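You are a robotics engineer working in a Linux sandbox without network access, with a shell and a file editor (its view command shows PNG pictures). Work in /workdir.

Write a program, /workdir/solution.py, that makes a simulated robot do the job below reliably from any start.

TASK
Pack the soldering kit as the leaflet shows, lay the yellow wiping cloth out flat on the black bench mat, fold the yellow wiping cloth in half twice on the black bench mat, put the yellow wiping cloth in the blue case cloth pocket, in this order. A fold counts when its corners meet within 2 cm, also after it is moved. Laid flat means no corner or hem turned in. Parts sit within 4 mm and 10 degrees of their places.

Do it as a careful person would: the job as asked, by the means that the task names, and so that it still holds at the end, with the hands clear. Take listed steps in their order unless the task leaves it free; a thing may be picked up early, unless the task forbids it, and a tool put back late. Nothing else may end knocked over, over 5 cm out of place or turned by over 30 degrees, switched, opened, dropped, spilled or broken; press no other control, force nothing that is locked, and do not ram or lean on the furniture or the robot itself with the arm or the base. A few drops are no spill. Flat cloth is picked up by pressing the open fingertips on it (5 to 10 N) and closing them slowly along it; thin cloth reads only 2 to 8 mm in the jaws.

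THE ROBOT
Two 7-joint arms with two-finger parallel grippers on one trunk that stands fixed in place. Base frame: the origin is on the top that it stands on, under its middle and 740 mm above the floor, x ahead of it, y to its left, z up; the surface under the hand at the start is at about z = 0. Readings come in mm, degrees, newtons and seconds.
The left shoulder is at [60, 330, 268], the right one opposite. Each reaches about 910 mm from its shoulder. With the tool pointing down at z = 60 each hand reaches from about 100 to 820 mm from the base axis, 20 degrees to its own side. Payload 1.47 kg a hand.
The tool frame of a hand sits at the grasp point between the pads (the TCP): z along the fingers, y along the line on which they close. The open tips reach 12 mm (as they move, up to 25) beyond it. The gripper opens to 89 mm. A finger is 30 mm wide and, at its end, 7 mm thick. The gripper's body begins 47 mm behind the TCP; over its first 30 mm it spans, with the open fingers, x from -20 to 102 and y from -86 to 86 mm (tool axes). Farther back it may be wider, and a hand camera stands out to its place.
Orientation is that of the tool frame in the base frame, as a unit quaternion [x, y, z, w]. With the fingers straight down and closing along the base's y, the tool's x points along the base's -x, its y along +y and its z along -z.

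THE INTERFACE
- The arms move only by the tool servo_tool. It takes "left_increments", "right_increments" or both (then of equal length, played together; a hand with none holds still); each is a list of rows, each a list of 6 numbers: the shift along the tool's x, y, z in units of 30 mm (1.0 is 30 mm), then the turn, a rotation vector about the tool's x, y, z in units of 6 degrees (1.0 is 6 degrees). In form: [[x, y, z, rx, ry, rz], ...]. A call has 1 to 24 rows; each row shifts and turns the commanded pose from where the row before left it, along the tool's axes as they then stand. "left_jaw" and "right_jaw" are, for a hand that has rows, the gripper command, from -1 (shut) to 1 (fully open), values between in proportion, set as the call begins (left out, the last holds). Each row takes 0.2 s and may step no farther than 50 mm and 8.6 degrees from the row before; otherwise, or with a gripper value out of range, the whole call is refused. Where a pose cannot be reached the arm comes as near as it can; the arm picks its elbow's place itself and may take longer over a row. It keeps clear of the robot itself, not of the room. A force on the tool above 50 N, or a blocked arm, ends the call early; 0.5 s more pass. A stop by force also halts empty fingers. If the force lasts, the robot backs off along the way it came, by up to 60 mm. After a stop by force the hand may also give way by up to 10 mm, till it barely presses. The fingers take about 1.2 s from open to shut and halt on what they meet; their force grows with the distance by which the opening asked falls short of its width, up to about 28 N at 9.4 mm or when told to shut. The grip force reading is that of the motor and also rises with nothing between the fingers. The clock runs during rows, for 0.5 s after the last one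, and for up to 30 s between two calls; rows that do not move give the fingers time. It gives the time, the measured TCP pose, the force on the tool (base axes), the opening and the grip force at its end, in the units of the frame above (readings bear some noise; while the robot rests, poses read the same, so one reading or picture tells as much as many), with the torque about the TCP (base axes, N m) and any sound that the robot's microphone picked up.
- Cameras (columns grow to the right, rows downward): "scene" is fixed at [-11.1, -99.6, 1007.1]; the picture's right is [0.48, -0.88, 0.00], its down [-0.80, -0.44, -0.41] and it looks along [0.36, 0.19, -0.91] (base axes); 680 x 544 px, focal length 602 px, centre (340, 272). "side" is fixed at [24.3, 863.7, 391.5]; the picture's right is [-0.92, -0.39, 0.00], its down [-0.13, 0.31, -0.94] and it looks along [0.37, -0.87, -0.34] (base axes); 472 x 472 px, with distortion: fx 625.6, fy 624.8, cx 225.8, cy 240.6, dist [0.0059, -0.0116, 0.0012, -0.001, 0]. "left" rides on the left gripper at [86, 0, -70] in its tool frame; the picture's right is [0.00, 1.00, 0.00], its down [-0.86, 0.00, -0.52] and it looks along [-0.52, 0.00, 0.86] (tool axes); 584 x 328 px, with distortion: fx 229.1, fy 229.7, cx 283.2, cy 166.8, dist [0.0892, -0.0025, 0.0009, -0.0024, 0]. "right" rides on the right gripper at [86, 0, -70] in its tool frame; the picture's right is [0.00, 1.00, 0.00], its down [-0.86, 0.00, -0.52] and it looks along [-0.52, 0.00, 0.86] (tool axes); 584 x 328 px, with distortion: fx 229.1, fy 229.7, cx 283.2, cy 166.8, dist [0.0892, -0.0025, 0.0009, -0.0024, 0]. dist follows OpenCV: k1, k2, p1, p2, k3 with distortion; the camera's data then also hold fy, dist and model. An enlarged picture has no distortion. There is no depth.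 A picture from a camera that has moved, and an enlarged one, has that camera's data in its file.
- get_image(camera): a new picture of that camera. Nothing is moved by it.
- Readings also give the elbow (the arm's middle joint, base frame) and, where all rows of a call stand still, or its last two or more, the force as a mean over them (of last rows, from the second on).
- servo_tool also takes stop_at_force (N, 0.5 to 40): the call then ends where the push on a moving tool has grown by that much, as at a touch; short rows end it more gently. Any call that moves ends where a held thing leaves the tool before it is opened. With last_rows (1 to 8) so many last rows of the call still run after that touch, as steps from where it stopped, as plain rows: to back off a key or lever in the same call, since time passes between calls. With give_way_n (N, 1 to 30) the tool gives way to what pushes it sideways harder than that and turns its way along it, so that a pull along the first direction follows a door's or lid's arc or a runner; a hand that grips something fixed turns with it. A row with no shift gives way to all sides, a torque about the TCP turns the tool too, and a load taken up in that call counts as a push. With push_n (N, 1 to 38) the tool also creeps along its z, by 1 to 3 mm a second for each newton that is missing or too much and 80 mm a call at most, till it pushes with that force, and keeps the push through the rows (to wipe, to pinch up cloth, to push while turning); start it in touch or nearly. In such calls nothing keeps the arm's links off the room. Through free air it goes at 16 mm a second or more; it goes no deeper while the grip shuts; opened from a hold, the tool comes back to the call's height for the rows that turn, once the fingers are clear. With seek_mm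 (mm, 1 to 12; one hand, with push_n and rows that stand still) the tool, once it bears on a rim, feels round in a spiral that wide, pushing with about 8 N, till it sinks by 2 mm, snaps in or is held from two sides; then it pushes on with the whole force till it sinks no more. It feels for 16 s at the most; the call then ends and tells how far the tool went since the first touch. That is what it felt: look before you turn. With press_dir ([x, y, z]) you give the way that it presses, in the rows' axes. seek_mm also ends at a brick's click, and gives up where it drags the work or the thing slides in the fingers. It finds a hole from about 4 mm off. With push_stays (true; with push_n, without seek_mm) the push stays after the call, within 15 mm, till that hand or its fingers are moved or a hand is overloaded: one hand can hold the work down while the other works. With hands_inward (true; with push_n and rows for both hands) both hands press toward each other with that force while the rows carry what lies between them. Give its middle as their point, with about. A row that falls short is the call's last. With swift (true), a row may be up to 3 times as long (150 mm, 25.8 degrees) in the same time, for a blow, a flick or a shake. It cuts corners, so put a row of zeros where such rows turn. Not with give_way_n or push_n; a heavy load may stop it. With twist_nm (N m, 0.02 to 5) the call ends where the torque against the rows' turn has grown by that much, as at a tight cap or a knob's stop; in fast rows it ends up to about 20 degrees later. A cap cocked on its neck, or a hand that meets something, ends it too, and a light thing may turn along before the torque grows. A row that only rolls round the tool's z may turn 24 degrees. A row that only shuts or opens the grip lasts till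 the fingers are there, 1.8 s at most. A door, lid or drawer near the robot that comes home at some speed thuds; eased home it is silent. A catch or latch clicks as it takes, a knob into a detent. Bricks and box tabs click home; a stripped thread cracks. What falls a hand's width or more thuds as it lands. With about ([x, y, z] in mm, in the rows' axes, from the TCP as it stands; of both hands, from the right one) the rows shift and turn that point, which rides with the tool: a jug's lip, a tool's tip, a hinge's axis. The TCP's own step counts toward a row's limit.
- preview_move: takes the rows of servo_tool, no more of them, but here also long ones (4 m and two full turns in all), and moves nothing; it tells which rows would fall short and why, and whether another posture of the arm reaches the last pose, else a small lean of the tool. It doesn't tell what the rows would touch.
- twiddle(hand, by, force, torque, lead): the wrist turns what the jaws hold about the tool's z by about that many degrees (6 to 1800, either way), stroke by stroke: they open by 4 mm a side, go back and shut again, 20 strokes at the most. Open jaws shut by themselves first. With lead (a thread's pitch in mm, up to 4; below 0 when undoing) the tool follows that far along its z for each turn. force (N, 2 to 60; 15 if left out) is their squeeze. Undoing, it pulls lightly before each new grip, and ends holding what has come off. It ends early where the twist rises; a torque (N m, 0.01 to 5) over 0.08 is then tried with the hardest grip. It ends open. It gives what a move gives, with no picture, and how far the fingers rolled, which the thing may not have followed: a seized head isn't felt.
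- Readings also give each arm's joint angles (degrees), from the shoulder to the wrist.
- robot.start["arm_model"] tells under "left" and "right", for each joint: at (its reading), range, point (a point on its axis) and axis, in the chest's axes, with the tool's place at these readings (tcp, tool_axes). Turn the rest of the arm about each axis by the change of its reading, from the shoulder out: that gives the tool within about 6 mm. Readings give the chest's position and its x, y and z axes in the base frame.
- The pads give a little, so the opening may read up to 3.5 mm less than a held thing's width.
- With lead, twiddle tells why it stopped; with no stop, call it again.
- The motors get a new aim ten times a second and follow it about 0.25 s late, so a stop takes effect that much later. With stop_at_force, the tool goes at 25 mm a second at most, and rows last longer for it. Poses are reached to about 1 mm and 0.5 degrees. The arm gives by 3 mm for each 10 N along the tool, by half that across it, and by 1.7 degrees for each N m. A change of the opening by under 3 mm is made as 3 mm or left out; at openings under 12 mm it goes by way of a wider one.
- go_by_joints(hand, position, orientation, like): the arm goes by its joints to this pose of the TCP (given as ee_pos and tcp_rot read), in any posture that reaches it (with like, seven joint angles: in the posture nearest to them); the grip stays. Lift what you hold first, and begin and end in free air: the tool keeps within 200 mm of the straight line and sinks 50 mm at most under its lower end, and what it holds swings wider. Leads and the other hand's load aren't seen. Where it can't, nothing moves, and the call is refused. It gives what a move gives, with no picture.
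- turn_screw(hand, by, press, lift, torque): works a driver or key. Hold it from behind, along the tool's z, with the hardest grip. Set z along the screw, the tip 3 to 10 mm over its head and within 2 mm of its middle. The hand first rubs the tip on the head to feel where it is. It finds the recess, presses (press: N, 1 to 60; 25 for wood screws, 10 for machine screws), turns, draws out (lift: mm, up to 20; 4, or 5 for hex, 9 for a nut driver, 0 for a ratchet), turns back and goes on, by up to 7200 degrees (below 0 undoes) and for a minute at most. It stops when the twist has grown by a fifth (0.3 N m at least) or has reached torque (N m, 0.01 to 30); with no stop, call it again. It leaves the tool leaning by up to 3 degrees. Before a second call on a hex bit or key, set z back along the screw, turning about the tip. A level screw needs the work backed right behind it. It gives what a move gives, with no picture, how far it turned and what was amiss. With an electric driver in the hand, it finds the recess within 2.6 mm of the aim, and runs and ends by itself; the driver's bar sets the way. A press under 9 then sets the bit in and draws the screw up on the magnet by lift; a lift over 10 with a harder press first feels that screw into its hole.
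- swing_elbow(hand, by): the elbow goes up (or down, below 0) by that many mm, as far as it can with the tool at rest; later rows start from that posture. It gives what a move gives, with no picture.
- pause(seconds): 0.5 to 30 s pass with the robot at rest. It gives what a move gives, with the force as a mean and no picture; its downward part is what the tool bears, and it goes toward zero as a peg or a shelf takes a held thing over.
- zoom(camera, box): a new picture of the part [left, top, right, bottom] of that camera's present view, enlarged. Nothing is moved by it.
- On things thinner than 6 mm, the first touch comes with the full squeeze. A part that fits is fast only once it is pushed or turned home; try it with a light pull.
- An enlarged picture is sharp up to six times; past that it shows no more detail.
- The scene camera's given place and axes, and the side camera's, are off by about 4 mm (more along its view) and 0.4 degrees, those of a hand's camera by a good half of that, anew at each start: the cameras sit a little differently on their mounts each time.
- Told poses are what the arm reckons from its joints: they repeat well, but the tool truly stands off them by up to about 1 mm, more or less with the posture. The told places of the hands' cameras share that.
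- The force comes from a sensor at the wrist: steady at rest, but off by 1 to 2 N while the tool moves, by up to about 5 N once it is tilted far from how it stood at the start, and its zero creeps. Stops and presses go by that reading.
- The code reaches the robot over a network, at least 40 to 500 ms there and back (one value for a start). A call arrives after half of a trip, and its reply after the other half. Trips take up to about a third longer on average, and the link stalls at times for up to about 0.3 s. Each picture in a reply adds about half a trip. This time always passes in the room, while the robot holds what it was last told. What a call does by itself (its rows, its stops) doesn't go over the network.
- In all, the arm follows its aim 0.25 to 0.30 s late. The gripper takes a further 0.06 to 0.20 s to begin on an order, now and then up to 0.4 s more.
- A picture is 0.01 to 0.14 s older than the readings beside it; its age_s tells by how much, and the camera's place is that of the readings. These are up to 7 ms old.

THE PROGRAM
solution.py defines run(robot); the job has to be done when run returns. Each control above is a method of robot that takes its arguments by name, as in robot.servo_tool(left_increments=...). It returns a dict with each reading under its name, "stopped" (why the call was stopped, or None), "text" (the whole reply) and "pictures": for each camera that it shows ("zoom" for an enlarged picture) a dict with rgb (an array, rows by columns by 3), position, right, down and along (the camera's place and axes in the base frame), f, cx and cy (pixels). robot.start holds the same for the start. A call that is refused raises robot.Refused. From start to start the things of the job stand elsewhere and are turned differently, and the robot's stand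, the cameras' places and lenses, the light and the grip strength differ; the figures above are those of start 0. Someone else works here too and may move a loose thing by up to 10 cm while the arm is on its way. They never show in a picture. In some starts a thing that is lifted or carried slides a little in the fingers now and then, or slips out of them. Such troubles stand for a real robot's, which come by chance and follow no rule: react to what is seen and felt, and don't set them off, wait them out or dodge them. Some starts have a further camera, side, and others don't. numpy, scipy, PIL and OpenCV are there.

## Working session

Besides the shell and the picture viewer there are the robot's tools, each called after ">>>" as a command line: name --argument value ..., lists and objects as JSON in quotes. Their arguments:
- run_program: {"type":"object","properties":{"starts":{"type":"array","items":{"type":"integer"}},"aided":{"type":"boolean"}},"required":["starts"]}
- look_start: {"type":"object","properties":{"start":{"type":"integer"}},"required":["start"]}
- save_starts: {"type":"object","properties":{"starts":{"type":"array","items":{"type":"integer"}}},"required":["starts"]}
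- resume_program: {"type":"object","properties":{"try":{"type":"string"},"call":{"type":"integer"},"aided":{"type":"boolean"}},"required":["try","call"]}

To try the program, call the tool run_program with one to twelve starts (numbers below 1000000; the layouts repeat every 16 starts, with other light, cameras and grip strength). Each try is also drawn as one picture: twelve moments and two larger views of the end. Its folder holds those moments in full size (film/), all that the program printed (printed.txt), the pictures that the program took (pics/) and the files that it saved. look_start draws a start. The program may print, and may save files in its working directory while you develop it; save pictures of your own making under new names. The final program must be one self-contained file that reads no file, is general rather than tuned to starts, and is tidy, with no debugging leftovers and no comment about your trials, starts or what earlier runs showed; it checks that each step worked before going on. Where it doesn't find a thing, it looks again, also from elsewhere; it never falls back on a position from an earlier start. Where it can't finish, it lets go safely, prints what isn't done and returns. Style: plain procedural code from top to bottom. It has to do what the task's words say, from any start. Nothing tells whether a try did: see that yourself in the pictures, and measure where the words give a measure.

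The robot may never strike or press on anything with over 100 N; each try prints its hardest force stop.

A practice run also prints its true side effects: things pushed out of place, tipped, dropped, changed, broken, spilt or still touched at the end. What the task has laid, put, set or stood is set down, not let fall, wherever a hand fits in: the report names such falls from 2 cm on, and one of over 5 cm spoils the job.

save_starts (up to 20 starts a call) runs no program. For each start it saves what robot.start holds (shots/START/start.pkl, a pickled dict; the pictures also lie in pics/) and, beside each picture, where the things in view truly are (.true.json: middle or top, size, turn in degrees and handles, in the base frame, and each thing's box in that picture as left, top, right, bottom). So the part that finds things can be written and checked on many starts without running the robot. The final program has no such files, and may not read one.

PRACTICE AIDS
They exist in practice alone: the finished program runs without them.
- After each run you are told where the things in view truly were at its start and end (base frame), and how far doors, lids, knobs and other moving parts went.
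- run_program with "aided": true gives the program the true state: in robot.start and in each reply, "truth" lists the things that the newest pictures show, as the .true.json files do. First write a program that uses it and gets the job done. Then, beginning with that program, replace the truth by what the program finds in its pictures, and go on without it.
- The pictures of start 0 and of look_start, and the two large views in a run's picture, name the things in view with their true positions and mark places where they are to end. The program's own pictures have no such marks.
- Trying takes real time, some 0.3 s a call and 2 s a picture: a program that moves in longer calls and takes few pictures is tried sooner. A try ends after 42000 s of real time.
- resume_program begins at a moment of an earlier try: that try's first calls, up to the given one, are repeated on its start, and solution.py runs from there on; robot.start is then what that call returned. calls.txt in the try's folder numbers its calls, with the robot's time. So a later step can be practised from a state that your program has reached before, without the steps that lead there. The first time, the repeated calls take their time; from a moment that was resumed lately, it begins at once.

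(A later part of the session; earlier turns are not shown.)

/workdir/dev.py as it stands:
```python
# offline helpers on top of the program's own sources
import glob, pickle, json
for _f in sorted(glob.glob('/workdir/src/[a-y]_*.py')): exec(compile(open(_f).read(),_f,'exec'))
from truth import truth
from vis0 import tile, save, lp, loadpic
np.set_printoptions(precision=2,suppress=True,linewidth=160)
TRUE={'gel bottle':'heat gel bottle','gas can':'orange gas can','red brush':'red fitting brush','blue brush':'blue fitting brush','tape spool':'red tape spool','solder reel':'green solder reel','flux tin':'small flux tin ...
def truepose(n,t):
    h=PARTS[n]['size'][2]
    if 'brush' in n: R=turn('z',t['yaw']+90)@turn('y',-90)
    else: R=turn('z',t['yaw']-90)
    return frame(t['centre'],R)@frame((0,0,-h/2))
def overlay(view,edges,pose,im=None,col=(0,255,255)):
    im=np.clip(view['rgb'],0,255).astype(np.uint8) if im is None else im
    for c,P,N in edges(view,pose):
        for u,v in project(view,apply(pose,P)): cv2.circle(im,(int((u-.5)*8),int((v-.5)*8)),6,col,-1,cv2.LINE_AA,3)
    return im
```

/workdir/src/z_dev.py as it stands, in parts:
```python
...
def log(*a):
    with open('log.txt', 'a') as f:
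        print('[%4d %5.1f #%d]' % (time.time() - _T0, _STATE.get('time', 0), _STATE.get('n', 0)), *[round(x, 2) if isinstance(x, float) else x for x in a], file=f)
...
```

```bash
cd /workdir; cat > cl4.sh <<'E'
#!/bin/bash
# cl4.sh RUN starts... : compact cloth log from the first label on (default: PACKED)
r=$1; shift
for s in "$@"; do echo "== $s"; sed -n "/${FROM:-PACKED}/,\$p" runs/${r}_start$s/log.txt | sed -E 's/^\[ *[0-9]+ +[0-9.]+ (#[0-9]+)\]/\1/; s/np.float64\(([-0-9]+)\.[0-9]*\)/\1/; s/, /,/g; s/\],\[/ /g; s/\[\[|\]\]/|/g' | grep -v -e rewinding -e PACKED | cut -c1-${W:-170}; done
E
chmod +x cl4.sh; ./cl4.sh 035 17 19 20 27 38 39 40 41
```

```text
== 17
#279 cloth |-153,-154 -158,-334 111,-359 118,-125| 0.632 T |-153,-155,3 -160,-335,1 112,-362,1 118,-127,3| 0.64
#285   drag right (-8,115) None
#291 cloth |-135,-136 -140,-324 131,-349 108,-13| 0.790 T |-129,-154,3 -143,-325,1 134,-352,1 108,-15,4| 0.8
#298   pinched 0 [(2.3,28.0),(2.3,27.7)]
#309 cloth |-141,169 -139,-154 128,-171 126,164| 0.988 T |-139,170,4 -142,-152,3 128,-170,3 126,164,7| 0.99
#316   drag left (-3,-20) None
#323 cloth |-139,169 -143,-166 128,-171 124,162| 0.996 T |-138,169,5 -143,-166,3 128,-170,3 124,163,6| 0.99
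#332   pinched 2 [(2.3,24.6),(2.3,20.5)]
#343 cloth |-33,180 -31,-155 104,-153 100,188| 0.514 T |101,190,3 103,-147,3 104,-152,4 103,181,4| 0.52
#343 FOLDED [336.  136.  342.  134.2]
#350   pinched 0 [(3.2,28.1)]
#351   behind 0.23 T |101,190,3 85,-140,9 78,-140,16 102,181,4| 0.48
#353   hanging T |105,-171,13 115,-197,325 105,-199,328 106,-163,29| 0.07
#356   back T |93,-151,3 114,-13,122 107,-13,126 103,-123,5| 0.27
#358   held T |94,-151,3 129,-122,18 120,-124,24 103,-123,4| 0.27
#364 cloth |-11,20 12,-135 130,-131 132,28| 0.270 T |93,-151,3 135,-125,3 130,-128,4 103,-123,4| 0.28
#364 FOLDED [157.8 118.1 160.  144.2]
#372   pinched 0 [(8.4,24.0)]
#382 cloth |46,428 26,274 188,272 182,424| 0.282 T |138,236,11 190,272,5 188,277,7 145,251,6| 0.29
#382 DONE
== 19
#317 cloth |-197,-144 -204,-324 65,-347 68,-115| 0.622 T |-197,-145,1 -204,-327,1 69,-350,1 71,-116,3| 0.64
#323   drag right (-8,117) None
#328 cloth |-175,-131 -184,-313 87,-339 60,-9| 0.763 T |-176,-149,3 -185,-316,1 91,-343,1 61,-7,4| 0.78
#337   pinched 1 [(2.4,28.4),(2.4,27.5)]
#348 cloth |-139,176 -143,-149 126,-163 122,170| 0.977 T |-138,176,3 -142,-151,3 129,-164,3 124,170,3| 0.99
#355   drag left (-3,-18) None
#362 cloth |-139,176 -143,-155 126,-163 122,170| 0.981 T |-138,176,3 -142,-157,3 129,-164,3 124,170,3| 1.0
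#371   pinched 2 [(2.4,27.5),(2.4,27.9)]
#382 cloth |-29,182 -31,-151 102,-155 100,182| 0.498 T |101,186,3 101,-152,3 106,-155,3 103,181,3| 0.52
#382 FOLDED [334.  134.1 338.  130. ]
#391   pinched 1 [(3.5,10.1)]
#392   behind 0.46 T |101,179,3 88,-155,8 84,-166,10 105,165,4| 0.48
#394   hanging T |132,-177,15 115,-194,321 118,-201,325 132,-163,27| 0.06
#397   back T |130,-149,3 116,-8,121 114,-17,123 114,-123,6| 0.29
#399   held T |130,-149,3 125,-124,19 121,-133,20 114,-123,5| 0.25
#405 cloth |10,16 8,-137 124,-149 150,28| 0.253 T |130,-149,3 138,-125,3 133,-136,3 114,-124,3| 0.26
#405 FOLDED [154.  116.6 179.9 140.5]
#413   pinched 0 [(3.5,28.5)]
#423 cloth |31,422 28,268 144,248 177,436| 0.258 T |146,247,6 160,277,7 165,273,5 158,265,11| 0.28
#423 DONE
== 20
#319 cloth |-147,-147 -153,-325 116,-349 123,-119| 0.622 T |-148,-148,3 -155,-327,1 118,-354,1 123,-119,4| 0.64
#325   drag right (-8,119) None
#331 cloth |-124,-121 -133,-317 140,-337 115,-3| 0.788 T |-122,-145,3 -134,-319,1 143,-340,1 115,-2,4| 0.8
#338   pinched 0 [(2.3,27.3),(2.3,28.1)]
#349 cloth |-138,170 -141,-149 124,-169 123,170| 0.980 T |-139,171,3 -144,-149,3 125,-168,3 127,167,3| 0.99
#356   drag left (-3,-24) None
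#363 cloth |-138,170 -143,-159 124,-167 123,170| 0.988 T |-139,171,3 -144,-160,3 125,-168,3 127,167,3| 1.0
#372   pinched 2 [(2.3,20.2),(2.3,20.1)]
#383 cloth |-18,182 -27,-155 104,-149 99,184| 0.490 T |99,184,3 101,-152,3 104,-153,3 98,185,4| 0.51
#383 FOLDED [338.1 132.1 334.1 118. ]
#390   pinched 0 [(3.2,27.9)]
#391   behind 0.0 T |99,184,3 81,-135,22 81,-142,19 98,185,4| 0.47
#393   hanging T |105,-179,13 118,-189,326 117,-195,328 109,-170,26| 0.07
#396   back T |107,-155,3 118,-3,126 115,-9,126 107,-131,3| 0.27
#398   held T |108,-156,3 128,-120,24 123,-127,25 107,-131,3| 0.25
#404 cloth |13,22 25,-129 108,-151 133,34| 0.239 T |107,-156,3 133,-122,3 126,-128,3 107,-131,3| 0.25
#404 FOLDED [152.5  86.8 187.5 120.6]
#412   pinched 0 [(3.5,27.7)]
#422 cloth |35,424 37,276 151,254 175,436| 0.262 T |151,254,6 175,291,5 178,285,5 139,261,5| 0.28
#422 DONE
== 27
#254 cloth |-146,-147 -153,-323 116,-350 123,-120| 0.622 T |-146,-149,3 -154,-328,1 120,-355,1 125,-121,4| 0.64
#260   drag right (-8,119) None
#267 cloth |-126,-113 -135,-317 138,-335 116,-2| 0.801 T |-118,-142,3 -134,-322,1 142,-340,1 117,-2,4| 0.83
#276   pinched 1 [(2.3,28.3),(2.3,13.4)]
#287 cloth |-135,172 -144,-149 121,-172 128,163| 0.976 T |-135,172,4 -144,-151,3 126,-171,3 130,164,3| 0.98
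#294   drag left (-3,-22) None
#296   OFF None [ 194.8 -358.2  196.5  179.7    0.     0.2] [ 194.9 -359.8  260.   179.7    0.     0.1]
#300 cloth |-143,160 -146,-171 121,-176 124,157| 0.986 T |-142,160,6 -144,-174,3 127,-174,3 125,161,3| 1.0
#309   pinched 1 [(2.3,19.1),(2.3,12.1)]
#320 cloth |-29,181 -28,-154 103,-152 102,185| 0.496 T |103,186,3 103,-152,3 106,-154,3 102,182,5| 0.51
#320 FOLDED [336.  132.  338.  132.1]
#327   pinched 0 [(3.6,28.3)]
#328   behind 0.0 T |103,186,3 83,-138,18 79,-142,19 102,183,5| 0.48
#330   hanging T |110,-177,15 120,-188,322 120,-189,336 108,-165,25| 0.06
#333   back T |89,-150,4 121,-3,122 125,1,133 100,-106,5| 0.26
#335   held T |90,-150,5 127,-122,20 124,-121,24 100,-106,7| 0.26
#341 cloth |-7,21 -8,-124 135,-125 120,19| 0.250 T |90,-150,4 128,-124,3 131,-120,3 100,-106,6| 0.27
#341 FOLDED [146.  144.  146.7 128. ]
#351   pinched 1 [(7.2,27.8)]
#361 cloth |52,429 27,283 189,282 182,426| 0.257 T |156,260,7 198,287,7 193,286,7 164,278,6| 0.27
#361 DONE
== 38
#312 cloth |-146,-146 -153,-324 116,-351 123,-119| 0.625 T |-146,-148,3 -153,-327,1 120,-354,1 125,-119,4| 0.64
#318   drag right (-8,117) None
#324 cloth |-126,-122 -135,-316 138,-341 117,-7| 0.790 T |-120,-145,3 -134,-319,1 143,-343,1 117,-5,4| 0.82
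#333   pinched 1 [(2.5,28.3),(2.5,21.6)]
#344 cloth |-139,171 -144,-148 121,-169 126,166| 0.978 T |-139,172,3 -143,-148,3 125,-169,3 127,165,5| 0.99
#351   drag left (-3,-24) None
#359 cloth |-139,171 -146,-162 123,-169 124,164| 0.989 T |-138,172,4 -144,-164,3 125,-169,3 125,165,5| 1.0
#368   pinched 1 [(2.5,21.5),(2.5,11.9)]
#379 cloth |-26,189 -32,-148 99,-147 101,190| 0.502 T |104,191,3 98,-147,3 102,-148,3 104,188,5| 0.52
#379 FOLDED [338.1 132.  338.  128. ]
#388   pinched 1 [(3.6,21.1)]
#389   behind 0.13 T |104,191,3 77,-137,13 80,-139,26 104,188,5| 0.48
#391   hanging T |130,-171,3 119,-189,311 127,-182,321 131,-154,13| 0.07
#394   back T |136,-150,3 120,-1,123 130,17,127 122,-119,3| 0.26
#396   held T |136,-150,3 122,-127,22 134,-104,24 122,-119,3| 0.23
#402 cloth |12,17 19,-143 133,-149 140,20| 0.225 T |136,-150,3 127,-131,6 136,-112,8 122,-119,3| 0.23
#402 FOLDED [162.1 114.2 170.2 128. ]
#410   pinched 0 [(8.4,26.5)]
#420 cloth |56,438 51,274 171,258 174,430| 0.227 T |173,257,7 168,282,7 173,300,7 110,279,5| 0.24
#420 DONE
== 39
#349 cloth |-132,-156 -142,-336 127,-361 135,-131| 0.623 T |-134,-158,3 -142,-338,1 131,-365,1 137,-132,3| 0.64
#355   drag right (-8,119) None
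#361 cloth |-114,-122 -126,-332 145,-351 129,-17| 0.803 T |-109,-153,3 -126,-335,1 149,-354,1 129,-16,4| 0.83
#370   pinched 1 [(2.5,28.2),(2.5,18.8)]
#381 cloth |-142,173 -144,-150 123,-169 123,164| 0.982 T |-143,174,3 -143,-152,3 126,-167,3 124,167,3| 1.0
#388   drag left (-3,-20) None
#395 cloth |-142,173 -144,-162 123,-169 121,166| 0.990 T |-142,174,3 -143,-164,3 126,-167,3 124,167,3| 1.0
#404   pinched 2 [(2.5,23.3),(2.5,21.8)]
#415 cloth |-16,191 -30,-150 101,-147 105,188| 0.497 T |101,181,3 103,-141,3 103,-147,5 99,188,19| 0.52
#415 FOLDED [342.3 132.  336.  122.1]
#422   pinched 0 [(5.3,17.2)]
#423   behind 0.61 T |101,181,3 92,-145,11 84,-152,13 102,176,16| 0.48
#430 cloth |-16,185 -28,-156 91,-159 105,176| 0.489 T |101,181,3 98,-148,3 93,-159,3 102,176,16| 0.5
#437   pinched 0 [(4.0,14.3)]
#438   behind 0.0 T |101,181,3 77,-132,10 68,-135,17 102,176,16| 0.46
#440   hanging T |82,-159,3 120,-197,303 115,-200,308 92,-166,12| 0.07
#443   back T |78,-153,3 118,-10,123 114,-12,129 75,-140,3| 0.23
#445   held T |78,-154,3 131,-125,22 127,-127,28 75,-141,3| 0.24
#451 cloth |7,5 -6,-132 143,-133 129,20| 0.237 T |77,-154,4 140,-127,4 143,-131,4 75,-141,3| 0.26
#451 FOLDED [138.7 150.  154.6 122.8]
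#459   pinched 0 [(4.3,17.2)]
#469 cloth |57,426 31,276 181,282 169,430| 0.229 T |125,253,5 182,283,5 185,283,5 123,269,5| 0.25
#469 DONE
== 40
#250 cloth |-195,-156 -198,-336 71,-355 70,-123| 0.623 T |-195,-159,1 -200,-341,1 73,-361,1 72,-126,3| 0.63
#256   drag right (-8,118) None
#261 cloth |-185,-152 -198,-336 71,-355 68,-75| 0.685 T |-191,-165,1 -200,-341,1 74,-361,1 69,-77,4| 0.7
#267   drag left (-8,69) None
#272 cloth |-171,-144 -180,-326 91,-347 62,-17| 0.760 T |-175,-162,3 -182,-330,1 94,-352,1 60,-16,4| 0.79
#279   pinched 0 [(2.3,27.8),(2.3,27.7)]
#290 cloth |-135,171 -143,-148 124,-171 132,162| 0.971 T |-136,170,3 -143,-151,3 126,-172,3 128,162,7| 0.98
#297   drag left (-3,-24) stopped in row 1 (left hand): the force on the tool passed its limit at 50 N (the readings are from after the stop); the commanded pose is now t
#304 cloth |-135,171 -143,-148 124,-171 132,162| 0.971 T |-136,170,3 -143,-152,3 126,-172,3 128,162,7| 0.98
#311   drag left (-3,-24) None
#318 cloth |-135,171 -143,-156 124,-171 132,162| 0.977 T |-136,170,3 -143,-159,3 126,-172,3 128,162,7| 0.98
#327   pinched 2 [(2.3,20.9),(2.3,27.7)]
#338 cloth |-15,190 -27,-149 102,-147 106,186| 0.490 T |100,181,3 102,-144,3 104,-150,3 99,185,18| 0.51
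#338 FOLDED [340.2 130.  334.  122.1]
#345   pinched 0 [(3.2,27.4)]
#346   behind 0.0 T |100,181,3 86,-134,19 77,-139,17 100,185,18| 0.46
#348   hanging T |133,-170,4 117,-193,317 108,-200,318 138,-152,16| 0.07
#351   back T |138,-152,5 117,-9,130 108,-16,131 148,-128,14| 0.31
#353   held T |138,-152,5 129,-123,25 118,-132,30 148,-128,14| 0.28
#359 cloth |14,18 16,-139 138,-149 164,26| 0.255 T |138,-152,5 137,-127,6 127,-139,8 148,-128,13| 0.28
#359 FOLDED [158.  122.4 177.9 150.2]
#369   pinched 1 [(3.7,27.9)]
#379 cloth |50,428 32,268 146,244 178,426| 0.246 T |146,242,9 151,272,7 152,269,8 158,263,15| 0.29
#379 DONE
== 41
#334 cloth |-145,-146 -155,-322 115,-350 124,-120| 0.618 T |-146,-149,3 -153,-328,1 120,-355,1 125,-120,4| 0.64
#340   drag right (-8,119) None
#346 cloth |-125,-119 -133,-315 139,-338 115,-2| 0.787 T |-119,-145,3 -133,-320,1 144,-342,1 117,-4,4| 0.81
#353   pinched 0 [(2.3,20.7),(1.9,21.0)]
#364 cloth |-141,165 -139,-138 120,-168 124,161| 0.917 T |-140,165,3 -138,-141,3 122,-173,6 126,161,4| 0.92
#373   pinched 2 [(3.0,21.2),(2.3,20.7)]
#384 cloth |-115,180 -117,-149 130,-158 142,161| 0.871 T |-114,179,3 -115,-153,3 118,-156,3 144,158,3| 0.88
#390   drag left (-8,29) None
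#396 cloth |-119,180 -111,-145 138,-144 146,179| 0.899 T |-119,180,3 -109,-149,3 121,-143,3 150,178,3| 0.91
#403   pinched 0 [(9.9,19.8),(2.3,21.1)]
#415 cloth |-147,153 -115,-161 136,-158 124,161| 0.858 T |-145,153,3 -112,-166,3 127,-161,3 126,161,6| 0.87
#421   drag left (-8,29) None
#427 cloth |-149,153 -111,-165 140,-144 122,183| 0.897 T |-148,153,3 -110,-168,3 115,-150,5 126,182,3| 0.92
#436   pinched 1 [(2.7,13.9),(10.3,21.4)]
#447 cloth |-141,155 -115,-175 132,-164 126,163| 0.897 T |-140,155,3 -113,-179,3 114,-166,4 129,163,3| 0.91
#447 NOT DONE the cloth does not lie flat
```

```bash
cd /workdir; ls runs | grep -E '^03[34]' | tr '\n' ' '; echo; sed -n '1,200p' e14.py | cut -c1-220 | grep -n -E 'VARI|def |fold2|style' | head -40; cat cl3.sh
```

```text
033_start0 033_start12 033_start15 033_start16 033_start28 033_start31 033_start32 033_start44 033_start47 033_start48 033_start60 033_start63 034_start0 034_start12 034_start16 034_start28 034_start32 034_start44 034_start48 034_start60 034_start64 034_start76 034_start80 034_start92 
1:def side_at(rim, h, length):
6:def fold1(job, rim, W, away, shift=0):
15:    def both(x, z, width=0, y=0): return {h: tips(h, A(x, m[1] + y + SIDE[h] * half), z, INWARD[h], width) for h in HANDS}
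23:def ends(rim):
28:def nrm(y): return A(-math.sin(math.radians(y)), math.cos(math.radians(y)))
29:def fold2_u(job, rim, W, drop):
33:    def at(y, z, width=0, x=390): return {'right': tips('right', A(x, y), z, 0, width)}
45:def fold2_c(job, rim, W, out, tab, wide):
55:def stow(job, rim, W, height):
59:    def at(x, y, z, width=0): return {'left': tips('left', A(x, y), z, 180, width)}
66:def run(robot):
94:        rim = stage(job, rim, 'FOLD2 U W %d drop %d' % (W, drop), lambda r, e: fold2_u(job, r, W + e, drop))
97:        rim = stage(job, rim, 'FOLD2 P W %d' % W, lambda r, e: fold2_c(job, r, W + e, 7, W - 14, 44))
99:        rim = stage(job, rim, 'FOLD2 C', lambda r, e: fold2_c(job, r, 44 + e, 5, 30, 56))
#!/bin/sh
r=$1; shift
for s in "$@"; do echo "== $s"; grep -v -e calibrate -e rewinding -e '] start' -e '] dragged' -e '  mid' -e 'pinched 38 False 0 \[(2\.[0-9], 2[0-9.]*), (2' ${X:+-e "$X"} runs/${r}_start$s/log.txt | sed -e "s/array//g; s/  */ /g; s/[{}']//g; s/^\[[^]]*\] *//; s/, /,/g; s/ extra 0//; s/False 0 //; s/\(pinched[^]]*\]\).*/\1/; s/\.0 / /g; s/\],\[/|/g; s/\[\[//; s/\]\]//; s/ d \[.*//" | cut -c1-${W:-150}; done
```

```bash
cd /workdir; sed -n '45,54p;92,112p' e14.py | cut -c1-240; for s in 0 12 16 28 32 44 48 60 64 76 80 92; do echo "== $s"; sed -n '/FOLD2/,$p' runs/034_start$s/log.txt | sed -e "s/array//g; s/  */ /g; s/[{}']//g; s/^\[[^]]*\] *//; s/, /,/g; s/\],\[/|/g" | grep -v -e rewinding -e '  mid' | cut -c1-130 | head -8; done
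```

```text
def fold2_c(job, rim, W, out, tab, wide):
    b, a, yb, ya = ends(rim)
    way = unit(b - a)
    if pinch2(job, {'left': (a, -nrm(ya))}, {'left': 0}, 2, W, out): return False
    start, end = a + (W - out - 3) * way, b - tab * way
    follow(job, {'left': [tips('left', start + (1 - math.cos(p)) / 2 * (end - start), 17 + 90 * math.sin(p) ** 1.3, ya + (yb - ya) * p / math.pi) for p in np.linspace(0, np.pi - 1e-6, 21)[1:]]})
    tr(job, 'left', '  held %d' % end[1])
    sweep(job, [{'left': tips('left', end + (wide / 2 - 2) * way, 14, yb, wide)}] * 2, (3, 1), **jaws(['left'], wide))
    lift_off(job, ['left'])
    return True
    if kind == 'U':
        W, drop = (44, 50)[i % 2], (18, 26, 34)[i // 2]
        rim = stage(job, rim, 'FOLD2 U W %d drop %d' % (W, drop), lambda r, e: fold2_u(job, r, W + e, drop))
    elif kind == 'P':
        W = (32, 38)[i % 2]
        rim = stage(job, rim, 'FOLD2 P W %d' % W, lambda r, e: fold2_c(job, r, W + e, 7, W - 14, 44))
    else:
        rim = stage(job, rim, 'FOLD2 C', lambda r, e: fold2_c(job, r, 44 + e, 5, 30, 56))
        a, b, ya, yb = ends(rim)
        come_over(job, {'right': tips('right', a + [0, 40], 14, 0, 0)}, 0)
        move(job, {'right': tips('right', a + [0, 5], 12, 0, 0)}, 50)
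        for _ in range(4): hold_still(job, ['right'], 24, push_n=12)
        lift_off(job, ['right'])
        rim = look(job, 'IRONED')
        come_over(job, {'right': tips('right', a + [0, 60], 14, 0, 34)}, 34)
        move(job, {'right': tips('right', a + [0, 22], 12, 0, 34)}, 50)
        hold_still(job, ['right'], 3, push_n=7); hold_still(job, ['right'], 8, push_n=7, **jaws(['right'], 0))
        log('  repair', opening(job, 'right'))
        let_go(job, ['right'])
        rim = look(job, 'REPAIRED')
    W, height = (48, 58)[i // 2 % 2], (62, 80)[i % 2]
== 0
FOLD2 U W 44 drop 18 extra 0 [[448,-156,3|453,-151,3|449,-156,4|424,-135,3]] top 31.0 open 0.26 d [31,6,7,32,1,33]
pinched 48 False 0 [(3.2,27.8)] [([402.8,-24.9])]
dragged 3.2 [[495,256,6|503,270,7|501,268,8|493,268,5]] top 49.0 open 0.24 d [12,3,16,8,13,10]
STOWED W 48 h 62 extra 0 [[494,256,6|503,269,6|501,268,8|493,268,5]] top 40.0 open 0.26 d [12,3,15,8,14,10]
== 12
FOLD2 U W 50 drop 18 extra 0 [[439,-141,4|440,-140,6|437,-149,3|446,-136,3]] top 39.0 open 0.27 d [8,9,2,15,8,7]
pinched 48 False 1 [(3.5,23.9)] [([397.5,-16.7])]
dragged 3.5 [[478,258,5|477,263,7|484,255,5|483,272,5]] top 59.0 open 0.23 d [14,10,5,17,6,11]
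STOWED W 48 h 80 extra 0 [[478,258,5|477,262,7|484,255,5|483,272,5]] top 35.0 open 0.26 d [14,10,4,17,6,11]
== 16
FOLD2 U W 44 drop 26 extra 0 [[394,-118,3|394,1,14|441,-138,3|414,-143,8]] top 34.0 open 0.27 d [32,147,119,27,51,145]
pinched 58 False 0 [(7.9,24.7)] [([389.2,-31.2])]
dragged 7.9 [[447,240,5|433,392,38|496,296,5|470,286,8]] top 63.0 open 0.24 d [51,119,156,28,74,116]
STOWED W 58 h 62 extra 0 [[446,238,5|429,429,17|497,296,5|470,283,8]] top 37.0 open 0.28 d [51,149,192,30,77,151]
== 28
FOLD2 U W 50 drop 26 extra 0 [[458,-143,3|425,-161,3|439,-160,5|460,-137,3]] top 28.0 open 0.28 d [6,14,37,31,25,42]
pinched 58 False 0 [(6.3,16.5)] [([401.9,-36.5])]
dragged 5.9 [[482,292,7|471,268,5|489,270,5|482,292,6]] top 54.0 open 0.24 d [1,18,26,23,23,26]
STOWED W 58 h 80 extra 0 [[482,292,7|471,267,5|489,270,5|482,292,6]] top 35.0 open 0.28 d [1,18,27,23,23,27]
== 32
FOLD2 U W 44 drop 34 extra 0 [[415,-123,3|376,-21,6|434,-149,4|456,-140,10]] top 45.0 open 0.26 d [44,140,109,24,32,143]
pinched 48 False 0 [(7.5,21.9)] [([402.8,-21.2])]
dragged 7.5 [[428,225,33|402,383,18|483,273,8|482,258,10]] top 63.0 open 0.25 d [67,136,160,15,77,148]
STOWED W 48 h 62 extra 0 [[428,225,32|401,387,8|483,271,8|481,257,11]] top 41.0 open 0.29 d [65,142,165,14,75,152]
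== 44
FOLD2 U W 50 drop 34 extra 0 [[459,-149,3|450,-157,3|443,-167,7|465,-133,5]] top 30.0 open 0.27 d [17,12,12,40,24,28]
pinched 48 False 0 [(3.2,26.8)] [([409.6,-26.4])]
dragged 3.2 [[497,264,5|489,261,7|487,259,7|502,284,6]] top 56.0 open 0.24 d [20,2,8,29,11,26]
STOWED W 48 h 80 extra 0 [[497,263,5|489,261,7|487,258,7|502,283,6]] top 36.0 open 0.28 d [20,3,8,29,11,25]
== 48
FOLD2 P W 32 extra 0 [[312,-186,3|307,-155,8|307,-174,6|272,-82,3]] top 34.0 open 0.28 d [111,19,31,98,13,81]
pinched 58 False 0 [(6.2,14.7)] [([353.6,-53.1])]
dragged 5.9 [[380,273,6|384,301,8|383,280,6|350,365,5]] top 62.0 open 0.21 d [96,21,28,91,7,72]
STOWED W 58 h 62 extra 0 [[380,272,6|384,299,8|383,279,6|348,362,5]] top 42.0 open 0.26 d [95,20,27,90,7,72]
== 60
FOLD2 P W 38 extra 0 [[299,-172,5|296,-162,5|300,-171,3|273,-53,3]] top 39.0 open 0.29 d [121,10,10,121,2,111]
pinched 58 False 1 [(5.0,3.9)] [([351.6,-35.7])]
dragged 5.0 [[375,262,9|375,263,7|379,253,6|358,372,5]] top 53.0 open 0.23 d [111,10,2,120,10,110]
STOWED W 58 h 80 extra 0 [[375,262,9|375,263,7|379,253,6|356,368,5]] top 35.0 open 0.28 d [107,10,2,117,10,106]
== 64
FOLD2 P W 32 extra 0 [[306,-182,3|291,-158,7|295,-168,6|384,-85,12]] top 30.0 open 0.27 d [124,10,28,121,18,118]
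pinched 48 False 0 [(6.8,15.2)] [([354.5,-46.8])]
dragged 6.8 [[386,260,5|372,291,9|376,275,9|466,362,16]] top 56.0 open 0.22 d [130,16,34,125,18,118]
STOWED W 48 h 62 extra 0 [[388,254,5|374,284,9|379,268,9|465,359,16]] top 38.0 open 0.26 d [130,16,33,125,17,118]
== 76
FOLD2 P W 38 extra 0 [[316,-195,1|293,-152,10|297,-168,9|357,-21,30]] top 35.0 open 0.29 d [181,16,49,160,33,147]
pinched 48 False 1 [(3.2,20.8)] [([351.1,-26.6])]
dragged 3.2 [[429,225,23|397,252,13|401,242,12|437,392,26]] top 52.0 open 0.25 d [167,10,43,154,34,146]
STOWED W 48 h 80 extra 0 [[429,225,22|397,252,12|401,242,11|442,394,15]] top 38.0 open 0.28 d [169,10,43,157,34,148]
== 80
FOLD2 C extra 0 [[316,-207,30|290,-149,8|298,-165,9|390,13,17]] top 38.0 open 0.29 d [232,17,67,200,50,190]
IRONED [[319,-218,5|290,-149,8|298,-165,9|395,-5,32]] top 37.0 open 0.29 d [227,17,74,188,57,179]
repair 3.9
REPAIRED [[318,-215,1|291,-149,9|299,-165,9|392,-6,27]] top 34.0 open 0.29 d [223,17,71,185,54,175]
pinched 58 False 0 [(4.8,28.1)] [([348.7,-47.7])]
dragged 4.8 [[400,237,5|378,297,10|383,280,10|467,387,71]] top 71.0 open 0.24 d [177,17,64,149,46,140]
STOWED W 58 h 62 extra 0 [[400,237,5|378,295,10|384,279,11|467,432,45]] top 45.0 open 0.28 d [210,17,62,177,45,167]
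== 92
FOLD2 C extra 0 [[300,-190,3|301,-165,5|308,-166,4|355,-107,22]] top 27.0 open 0.27 d [101,7,25,77,25,81]
IRONED [[299,-190,3|301,-165,5|308,-166,4|365,-109,11]] top 26.0 open 0.27 d [104,7,25,80,25,85]
repair 7.9
REPAIRED [[299,-190,3|301,-165,5|308,-166,4|360,-118,13]] top 26.0 open 0.27 d [94,7,25,71,25,75]
pinched 58 False 1 [(9.1,24.8)] [([367.7,-61.8])]
dragged 9.1 [[370,261,7|373,277,7|376,272,6|429,344,16]] top 57.0 open 0.21 d [102,5,16,89,12,87]
STOWED W 58 h 80 extra 0 [[370,260,7|373,276,7|376,271,6|429,343,16]] top 31.0 open 0.26 d [102,5,16,89,12,87]
```

```bash
cd /workdir; grep -n -A14 'def fold2' e13.py | cut -c1-250; for s in 0 12 15 16 28 31 32 44 47 48 60 63; do echo "== $s"; grep -E 'FOLD[12]' runs/033_start$s/log.txt | sed -e "s/array//g; s/  */ /g; s/[{}']//g; s/^\[[^]]*\] *//; s/, /,/g; s/\],\[/|/g" | cut -c1-140 ; done
```

```text
123:def fold2(job, rim, W, push):
124-    (a, ea), (b, eb) = hem_at(rim, 1, 2, None), hem_at(rim, 0, 3, None)
125-    way = unit(b - a); span = np.linalg.norm(b - a)
126-    c = corners_of(rim)
127-    ya, yb = [math.degrees(math.atan2(e[1], e[0])) for e in (c[2] - c[1], c[3] - c[0])]
128-    ea = A(-math.sin(math.radians(ya)), math.cos(math.radians(ya)))
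129-    log('  fold2', a, b, ya, yb)
130-    if pinch2(job, {'right': (a, ea)}, {'right': 0}, 2, W, 5): return False
131-    start, end = a + (W - 8) * way, b - 30 * way
132-    follow(job, {'right': [tips('right', start + (1 - math.cos(p)) / 2 * (end - start), 17 + 85 * math.sin(p) ** 1.3, ya + (yb - ya) * p / math.pi) for p in np.linspace(0, np.pi - 1e-6, 21)[1:]]})
133-    tr(job, 'right', '  held %d' % end[1])
134-    sweep(job, [{'right': tips('right', end + s * way, 14, yb, 56)} for s in (26, 26, 26 + push)], (3, 1, 2), **jaws(['right'], 56))
135-    lift_off(job, ['right'])
136-    return True
137-def carry(job, rim, W, flip):
== 0
FOLD1 W 33 extra 7 [[439,164,3|409,-166,3|439,-157,3|404,175,3]] top 17.0 open 0.53 d [36,31,331,333,321,341]
FOLD2 W 38 push 0 extra 0 [[439,164,3|413,174,18|440,173,16|408,176,4]] top 36.0 open 0.27 d [33,27,31,34,15,15]
== 12
FOLD1 W 37 extra 0 [[425,177,6|429,-153,4|425,-166,3|421,162,3]] top 16.0 open 0.52 d [15,13,330,328,343,315]
FOLD2 W 42 push 0 extra 0 [[424,180,4|424,175,8|422,169,22|421,168,3]] top 27.0 open 0.26 d [12,15,6,19,21,9]
== 15
FOLD1 W 41 extra 0 [[424,77,3|427,-255,3|428,-267,3|424,69,7]] top 17.0 open 0.51 d [8,12,332,336,344,324]
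FOLD2 W 46 push 0 extra 0 [[424,77,3|424,70,22|423,95,15|427,67,4]] top 34.0 open 0.27 d [10,25,20,30,21,18]
== 16
FOLD1 W 37 extra 0 [[411,185,3|430,-145,5|426,-172,3|419,164,3]] top 27.0 open 0.51 d [22,27,330,336,357,309]
FOLD2 W 46 push 1 extra 0 [[412,185,6|423,174,21|412,188,29|419,164,3]] top 34.0 open 0.26 d [22,19,21,36,23,20]
== 28
FOLD1 W 41 extra 0 [[408,182,3|412,-152,3|440,-160,3|416,175,3]] top 25.0 open 0.55 d [10,29,334,335,343,327]
FOLD2 W 38 push 1 extra 0 [[408,182,3|424,49,9|405,196,32|416,175,3]] top 34.0 open 0.29 d [10,149,134,37,32,126]
== 31
FOLD1 W 33 extra 7 [[427,74,4|412,-260,4|412,-264,3|425,63,3]] top 21.0 open 0.5 d [11,4,334,327,338,323]
FOLD2 W 42 push 1 extra 0 [[426,76,5|427,82,16|419,74,23|425,63,3]] top 24.0 open 0.26 d [13,13,12,23,19,23]
== 32
FOLD1 W 41 extra 0 [[422,178,5|426,-155,3|427,-166,4|424,171,4]] top 17.0 open 0.51 d [7,11,333,337,344,326]
FOLD2 W 42 push 0 extra 0 [[422,177,4|413,175,18|412,188,21|426,171,4]] top 35.0 open 0.26 d [7,13,16,27,22,19]
== 44
FOLD1 W 33 extra 7 [[427,170,9|413,-159,5|412,-171,3|400,156,3]] top 20.0 open 0.51 d [31,12,329,327,341,315]
FOLD2 W 46 push 0 extra 0 [[425,175,3|433,178,7|428,175,26|399,156,3]] top 26.0 open 0.27 d [32,19,9,41,23,40]
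== 47
FOLD1 W 37 extra 0 [[419,75,3|427,-256,3|424,-272,3|425,62,3]] top 19.0 open 0.52 d [14,16,331,334,347,318]
FOLD2 W 38 push 0 extra 0 [[419,75,3|428,-75,22|421,72,25|426,62,3]] top 35.0 open 0.29 d [14,147,151,24,22,138]
== 48
FOLD1 W 33 extra 7 [[427,165,5|427,-154,5|427,-171,3|393,141,3]] top 24.0 open 0.51 d [41,17,319,313,336,296]
FOLD2 W 38 push 1 extra 0 [[431,171,3|431,189,4|425,178,28|394,142,3]] top 28.0 open 0.28 d [47,27,18,53,26,59]
== 60
FOLD1 W 37 extra 0 [[374,193,3|416,-139,3|421,-178,3|436,159,3]] top 26.0 open 0.58 d [70,39,334,337,373,298]
FOLD2 W 42 push 1 extra 0 [[374,193,3|404,42,9|396,238,9|435,154,3]] top 33.0 open 0.31 d [72,196,154,92,50,116]
== 63
FOLD1 W 41 extra 0 [[425,74,3|429,-254,4|426,-264,3|388,52,3]] top 18.0 open 0.51 d [43,10,328,318,338,308]
FOLD2 W 46 push 1 extra 0 [[426,76,3|390,58,12|436,-80,4|388,52,3]] top 43.0 open 0.29 d [44,145,41,140,156,11]
```

```bash
cd /workdir; cat rr.py | head -50; ls runs/035_start20 runs/035_start20/film; ls runs/035_start20/pics | tail -32 | grep png; cat mont.py | head -20
```

```text
# replay helpers: the pictures, truths and calibrations of a run
from dev import *
import re,ast,os
def log(*a): pass
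import dev; dev.log=log
class Run:
    def __init__(s,d):
        s.d=d=d if '/' in d else 'runs/'+d
        s.T={int(l.split(' ',1)[0]):{t[0]:t[1:] for t in ast.literal_eval(l.split(' ',1)[1])} for l in open(d+'/truth.txt')} if os.path.exists(d+'/truth.txt') else {}
        calls=[(int(l.split()[0][1:]),re.search(r"'camera': '(\w+)'",l).group(1)) for l in open(d+'/spy.txt') if l.split()[1] in('get_image','zoom')]
        fs=[f[:-4] for f in sorted(glob.glob(d+'/pics/*.png'),key=lambda f:int(os.path.basename(f).split('_')[0])) if '/000_' not in f]
        s.pics={n:(c,f) for (n,c),f in zip(calls,fs)}
        s.g={c:white_gains(loadpic(d+'/pics/000_'+c)['rgb']) for c in('scene','left','right')}
        s.m={c:np.eye(4) for c in s.g}
        s.log=[(int(re.search(r'#(\d+)',l).group(1)),l.split('] ',1)[1].rstrip()) for l in open(d+'/log.txt') if l.startswith('[')]
        if os.path.exists(d+'/mounts.pkl'): s.m,s.case=lp(d+'/mounts.pkl')
    def view(s,n):
        c,f=s.pics[n]; return prepare(loadpic(f),s.g[c],s.m[c])
    def calibrate(s):
        ns=[n for n,(c,f) in s.pics.items() if 'zoom' in f][:5]
        vs=[s.view(n) for n in ns[:3]]
        s.case,s.m['left'],_=snap(vs,case_edges(),find_case(vs[-1])[0],(20,20,0,0,0,5),10,(2,2,2,.2,.2,.2))
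        _,s.m['scene'],_=snap([s.view(ns[3])],case_edges(),s.case,(0,)*6,15,(4,4,6,.4,.4,.4))
        _,s.m['right'],_=snap([s.view(ns[4])],case_edges(),s.case,(0,)*6,15,(2,2,2,.2,.2,.2))
        pickle.dump((s.m,s.case),open(s.d+'/mounts.pkl','wb'))
    def true(s,n,name):
        t=s.T.get(n,{}).get(TRUE[name])
        return t and truepose(name,dict(centre=t[0],yaw=t[1]))
runs/035_start20:
calls.txt
film
film.png
job.pkl
log.txt
pics
printed.txt
solution.py
spy.txt
truth.txt

runs/035_start20/film:
00_0s.png
01_40s.png
02_81s.png
03_118s.png
04_171s.png
05_216s.png
06_311s.png
07_386s.png
08_514s.png
09_621s.png
10_659s.png
11_696s.png
369_scene.png
370_zoom.png
388_scene.png
389_zoom.png
403_scene.png
404_zoom.png
424_scene.png
425_zoom.png
433_right.png
435_right.png
438_right.png
440_right.png
446_scene.png
447_zoom.png
465_scene.png
466_zoom.png
import sys, glob, cv2, numpy as np
def mont(files, out, cols, w):
    ims=[]
    for f in files:
        im=cv2.imread(f); h=int(im.shape[0]*w/im.shape[1]); im=cv2.resize(im,(w,h),interpolation=cv2.INTER_AREA)
        cv2.putText(im,f.split('/')[-3][-7:]+' '+f.split('/')[-1][:-4] if f.count('/')>1 else f,(3,12),0,.42,(255,255,255),1); ims.append(im)
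    H=max(i.shape[0] for i in ims); ims=[np.pad(i,((0,H-i.shape[0]),(0,0),(0,0))) for i in ims]
    while len(ims)%cols: ims.append(0*ims[0])
    cv2.imwrite(out,np.vstack([np.hstack(ims[i:i+cols]) for i in range(0,len(ims),cols)]))
if __name__=='__main__':
    mont(sys.argv[4:],sys.argv[1],int(sys.argv[2]),int(sys.argv[3]))
```

```bash
cd /workdir; P=runs/035_start20/pics; python3 mont.py v/a.png 2 584 $P/425_zoom.png $P/447_zoom.png $P/433_right.png $P/435_right.png $P/438_right.png $P/440_right.png
```

```text
(no output)
```

View /workdir/v/a.png

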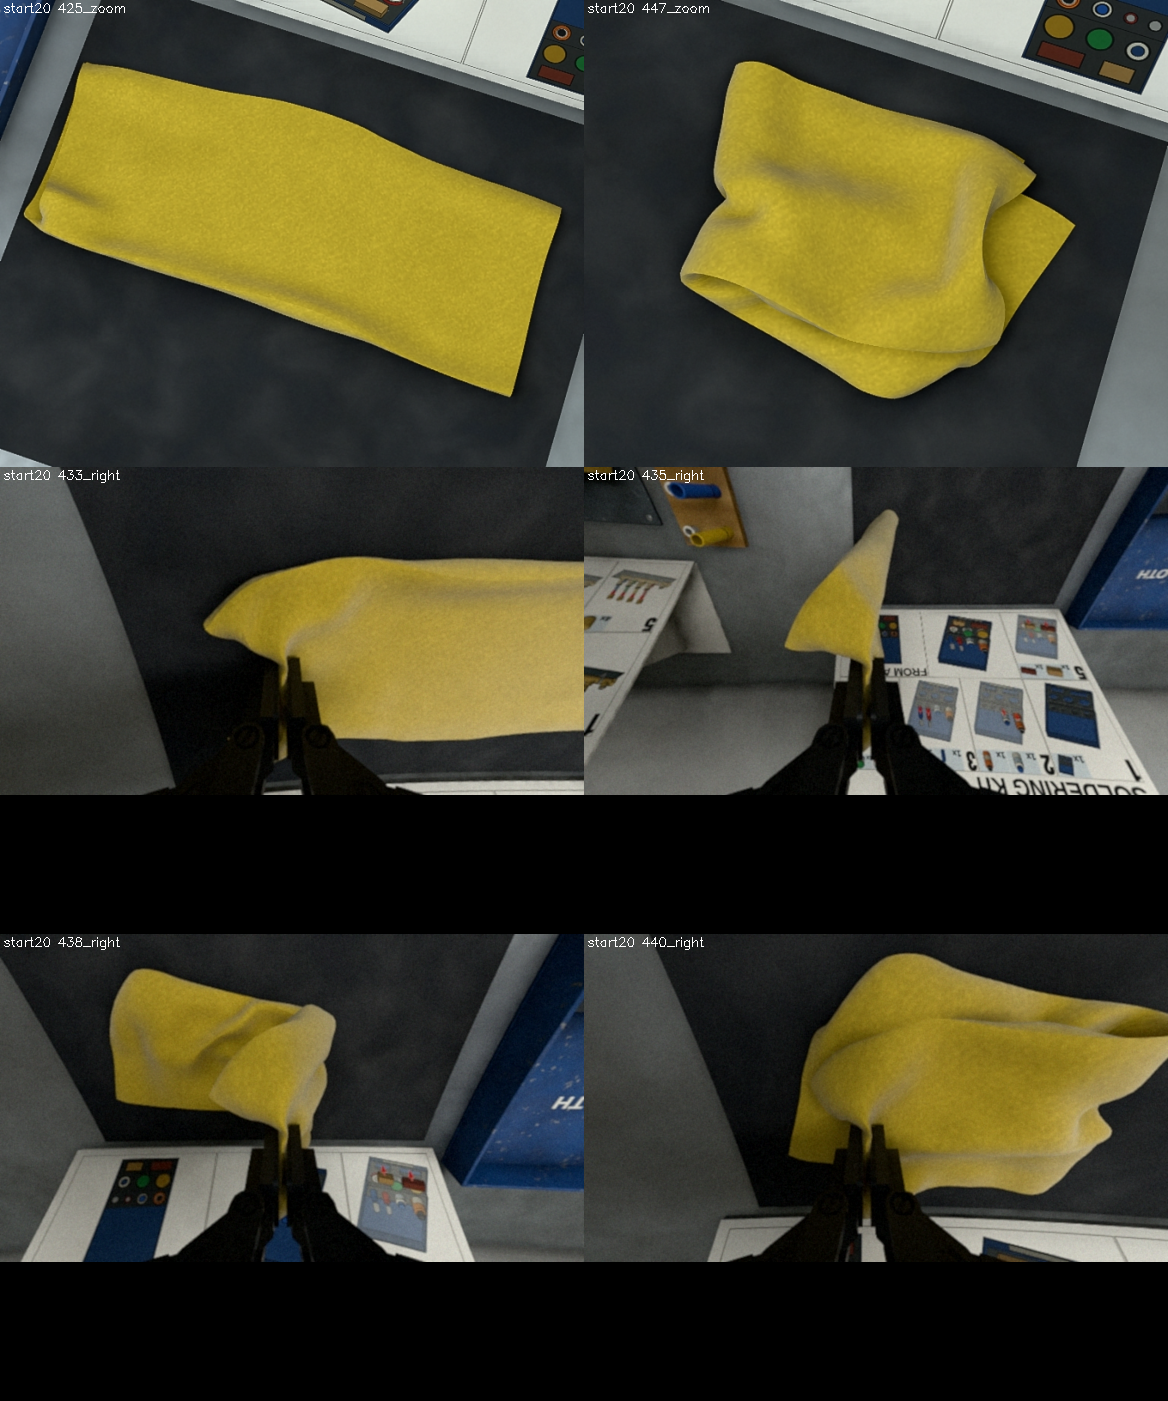

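```bash
cd /workdir; sed -n '66,91p' e14.py | cut -c1-220; for s in 48 60 64 76; do echo "== $s"; grep -B3 -E 'FOLD[12]' runs/034_start$s/log.txt | sed -e "s/array//g; s/  */ /g; s/[{}']//g; s/^\[[^]#]*//; s/, /,/g; s/\],\[/|/g" | grep -v rewinding | cut -c1-150; done; ls runs/034_start60/pics | grep png | tail -12 | tr '\n' ' '
```

```text
def run(robot):
    n = start_number(); k = n // 16 % 6; j = {0: 0, 12: 1}[n % 16]; i = 2 * k + j
    kind = 'UUUUUUPPPPCC'[i]
    job = begin(Spy(robot))
    quick_clear(job)
    rim = look(job, 'start')
    for _ in range(3):
        c = corners_of(rim)
        lack = 335 - np.linalg.norm(c[2] - c[3])
        if lack < 12: break
        a = hem_places(rim, 'left', dict(left=21, right=21))['left']
        drag1(job, 'right', a - [0, 5], a + [-8, lack + 10], 0, 0)
        rim = look(job, 'dragged %d' % k)
    rim = stage(job, rim, 'LAID', lambda r, e: lay(job, r, 38 + e, 0, 20))
    pull = (0, 18, 28)[i % 3]
    if pull:
        p = corners_of(rim)[1] + [22, 10]
        drag1(job, 'right', p, p + [-3, -pull], 0, 0)
        rim = look(job, 'SQUARED %d' % pull)
    if kind == 'P':
        p = side_at(rim, 'left', 206)
        if not pinch2(job, {'left': (p, A(0, -1))}, {'left': 0}, 1, 36):
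            sweep(job, [{'left': tips('left', p - [0, 14], 16, 0, 56)}] * 2, (3, 1), **jaws(['left'], 56)); lift_off(job, ['left'])
        rim = look(job, 'MARKED')
    W = (41, 48, 56)[(i + i // 3) % 3]
    rim = stage(job, rim, 'FOLD1 W %d' % W, lambda r, e: fold1(job, r, W + e, kind != 'U', 20 * (i == 3)))
== 48
#99] MARKED [[187,174,5|179,-151,3|448,-167,3|444,167,4]] top 17.0 open 0.97 d [257,269,325,334,429,413]
#99] mid left: ([326.,147.]),right: ([ 316.,-151.])
#106] pinched 56 False 0 [(2.3,27.8),(2.7,27.6)] [([326.8,145.6]),([ 319.2,-148.4])]
#116] FOLD1 W 56 extra 0 [[290,169,5|312,-162,11|310,-174,12|293,161,4]] top 23.0 open 0.5 d [8,12,331,335,343,323]
#123] pinched 32 False 0 [(2.3,28.0)] [([361.1,146.9])]
#125] held -153 [[321,-175,5|307,-155,10|309,-174,11|271,-76,3]] top 38.0 open 0.27 d [110,19,24,105,13,87]
#130] FOLD2 P W 32 extra 0 [[312,-186,3|307,-155,8|307,-174,6|272,-82,3]] top 34.0 open 0.28 d [111,19,31,98,13,81]
== 60
#105] MARKED [[185,170,7|179,-164,3|448,-168,3|438,165,4]] top 17.0 open 0.98 d [253,269,334,333,428,418]
#105] mid left: ([322.,149.]),right: ([ 316.,-151.])
#114] pinched 41 False 2 [(2.5,23.6),(2.5,19.5)] [([322.4,148. ]),([ 317.2,-150.2])]
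#124] FOLD1 W 41 extra 0 [[297,173,8|300,-164,10|302,-171,9|300,165,5]] top 18.0 open 0.5 d [9,7,337,336,344,329]
#131] pinched 38 False 0 [(11.2,28.0)] [([366.3,142.2])]
#133] held -145 [[302,-159,40|296,-162,9|301,-171,8|272,-53,3]] top 42.0 open 0.29 d [116,10,31,121,34,111]
#138] FOLD2 P W 38 extra 0 [[299,-172,5|296,-162,5|300,-171,3|273,-53,3]] top 39.0 open 0.29 d [121,10,10,121,2,111]
== 64
#105] MARKED [[178,165,4|181,-171,3|449,-167,3|437,167,5]] top 17.0 open 0.98 d [259,268,336,334,428,424]
#105] mid left: ([318.,145.]),right: ([ 318.,-155.])
#114] pinched 48 False 1 [(2.4,19.4),(2.4,20.0)] [([317.6,144.5]),([ 319.7,-153.6])]
#124] FOLD1 W 48 extra 0 [[294,172,5|292,-162,7|295,-168,6|299,167,3]] top 19.0 open 0.5 d [7,6,334,335,340,329]
#131] pinched 32 False 0 [(2.4,20.3)] [([367.1,148.9])]
#133] held -148 [[310,-177,14|291,-158,8|296,-168,8|385,-89,13]] top 36.0 open 0.25 d [115,11,27,119,17,116]
#138] FOLD2 P W 32 extra 0 [[306,-182,3|291,-158,7|295,-168,6|384,-85,12]] top 30.0 open 0.27 d [124,10,28,121,18,118]
== 76
#94] MARKED [[184,176,3|179,-149,3|447,-165,3|440,170,6]] top 18.0 open 0.99 d [256,268,325,335,430,412]
#94] mid left: ([322.,151.]),right: ([ 316.,-147.])
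#103] pinched 41 False 2 [(2.4,14.9),(2.4,16.0)] [([322.8,150.1]),([ 318.7,-144.9])]
#113] FOLD1 W 41 extra 0 [[301,178,5|295,-155,11|298,-168,10|307,168,4]] top 15.0 open 0.52 d [11,13,333,336,346,323]
#120] pinched 38 False 0 [(9.9,20.3)] [([369.9,144.9])]
#122] held -144 [[329,-179,28|294,-152,10|298,-168,9|356,-23,35]] top 36.0 open 0.28 d [158,16,47,158,37,145]
#127] FOLD2 P W 38 extra 0 [[316,-195,1|293,-152,10|297,-168,9|357,-21,30]] top 35.0 open 0.29 d [181,16,49,160,33,147]
070_scene.png 083_zoom.png 084_scene.png 096_left.png 105_zoom.png 118_zoom.png 132_zoom.png 153_zoom.png 163_left.png 169_zoom.png 183_left.png 190_zoom.png 
```

```bash
cd /workdir; ls runs/034_start64/pics | grep png | tail -9 | tr '\n' ' '; A=$(ls runs/034_start64/pics/*.png | tail -6 | head -4); B=$(ls runs/034_start60/pics/*.png | tail -6 | head -4); python3 mont.py v/a.png 4 390 $A $B
```

```text
096_left.png 105_zoom.png 118_zoom.png 132_zoom.png 154_zoom.png 164_left.png 170_zoom.png 182_left.png 190_zoom.png 
```

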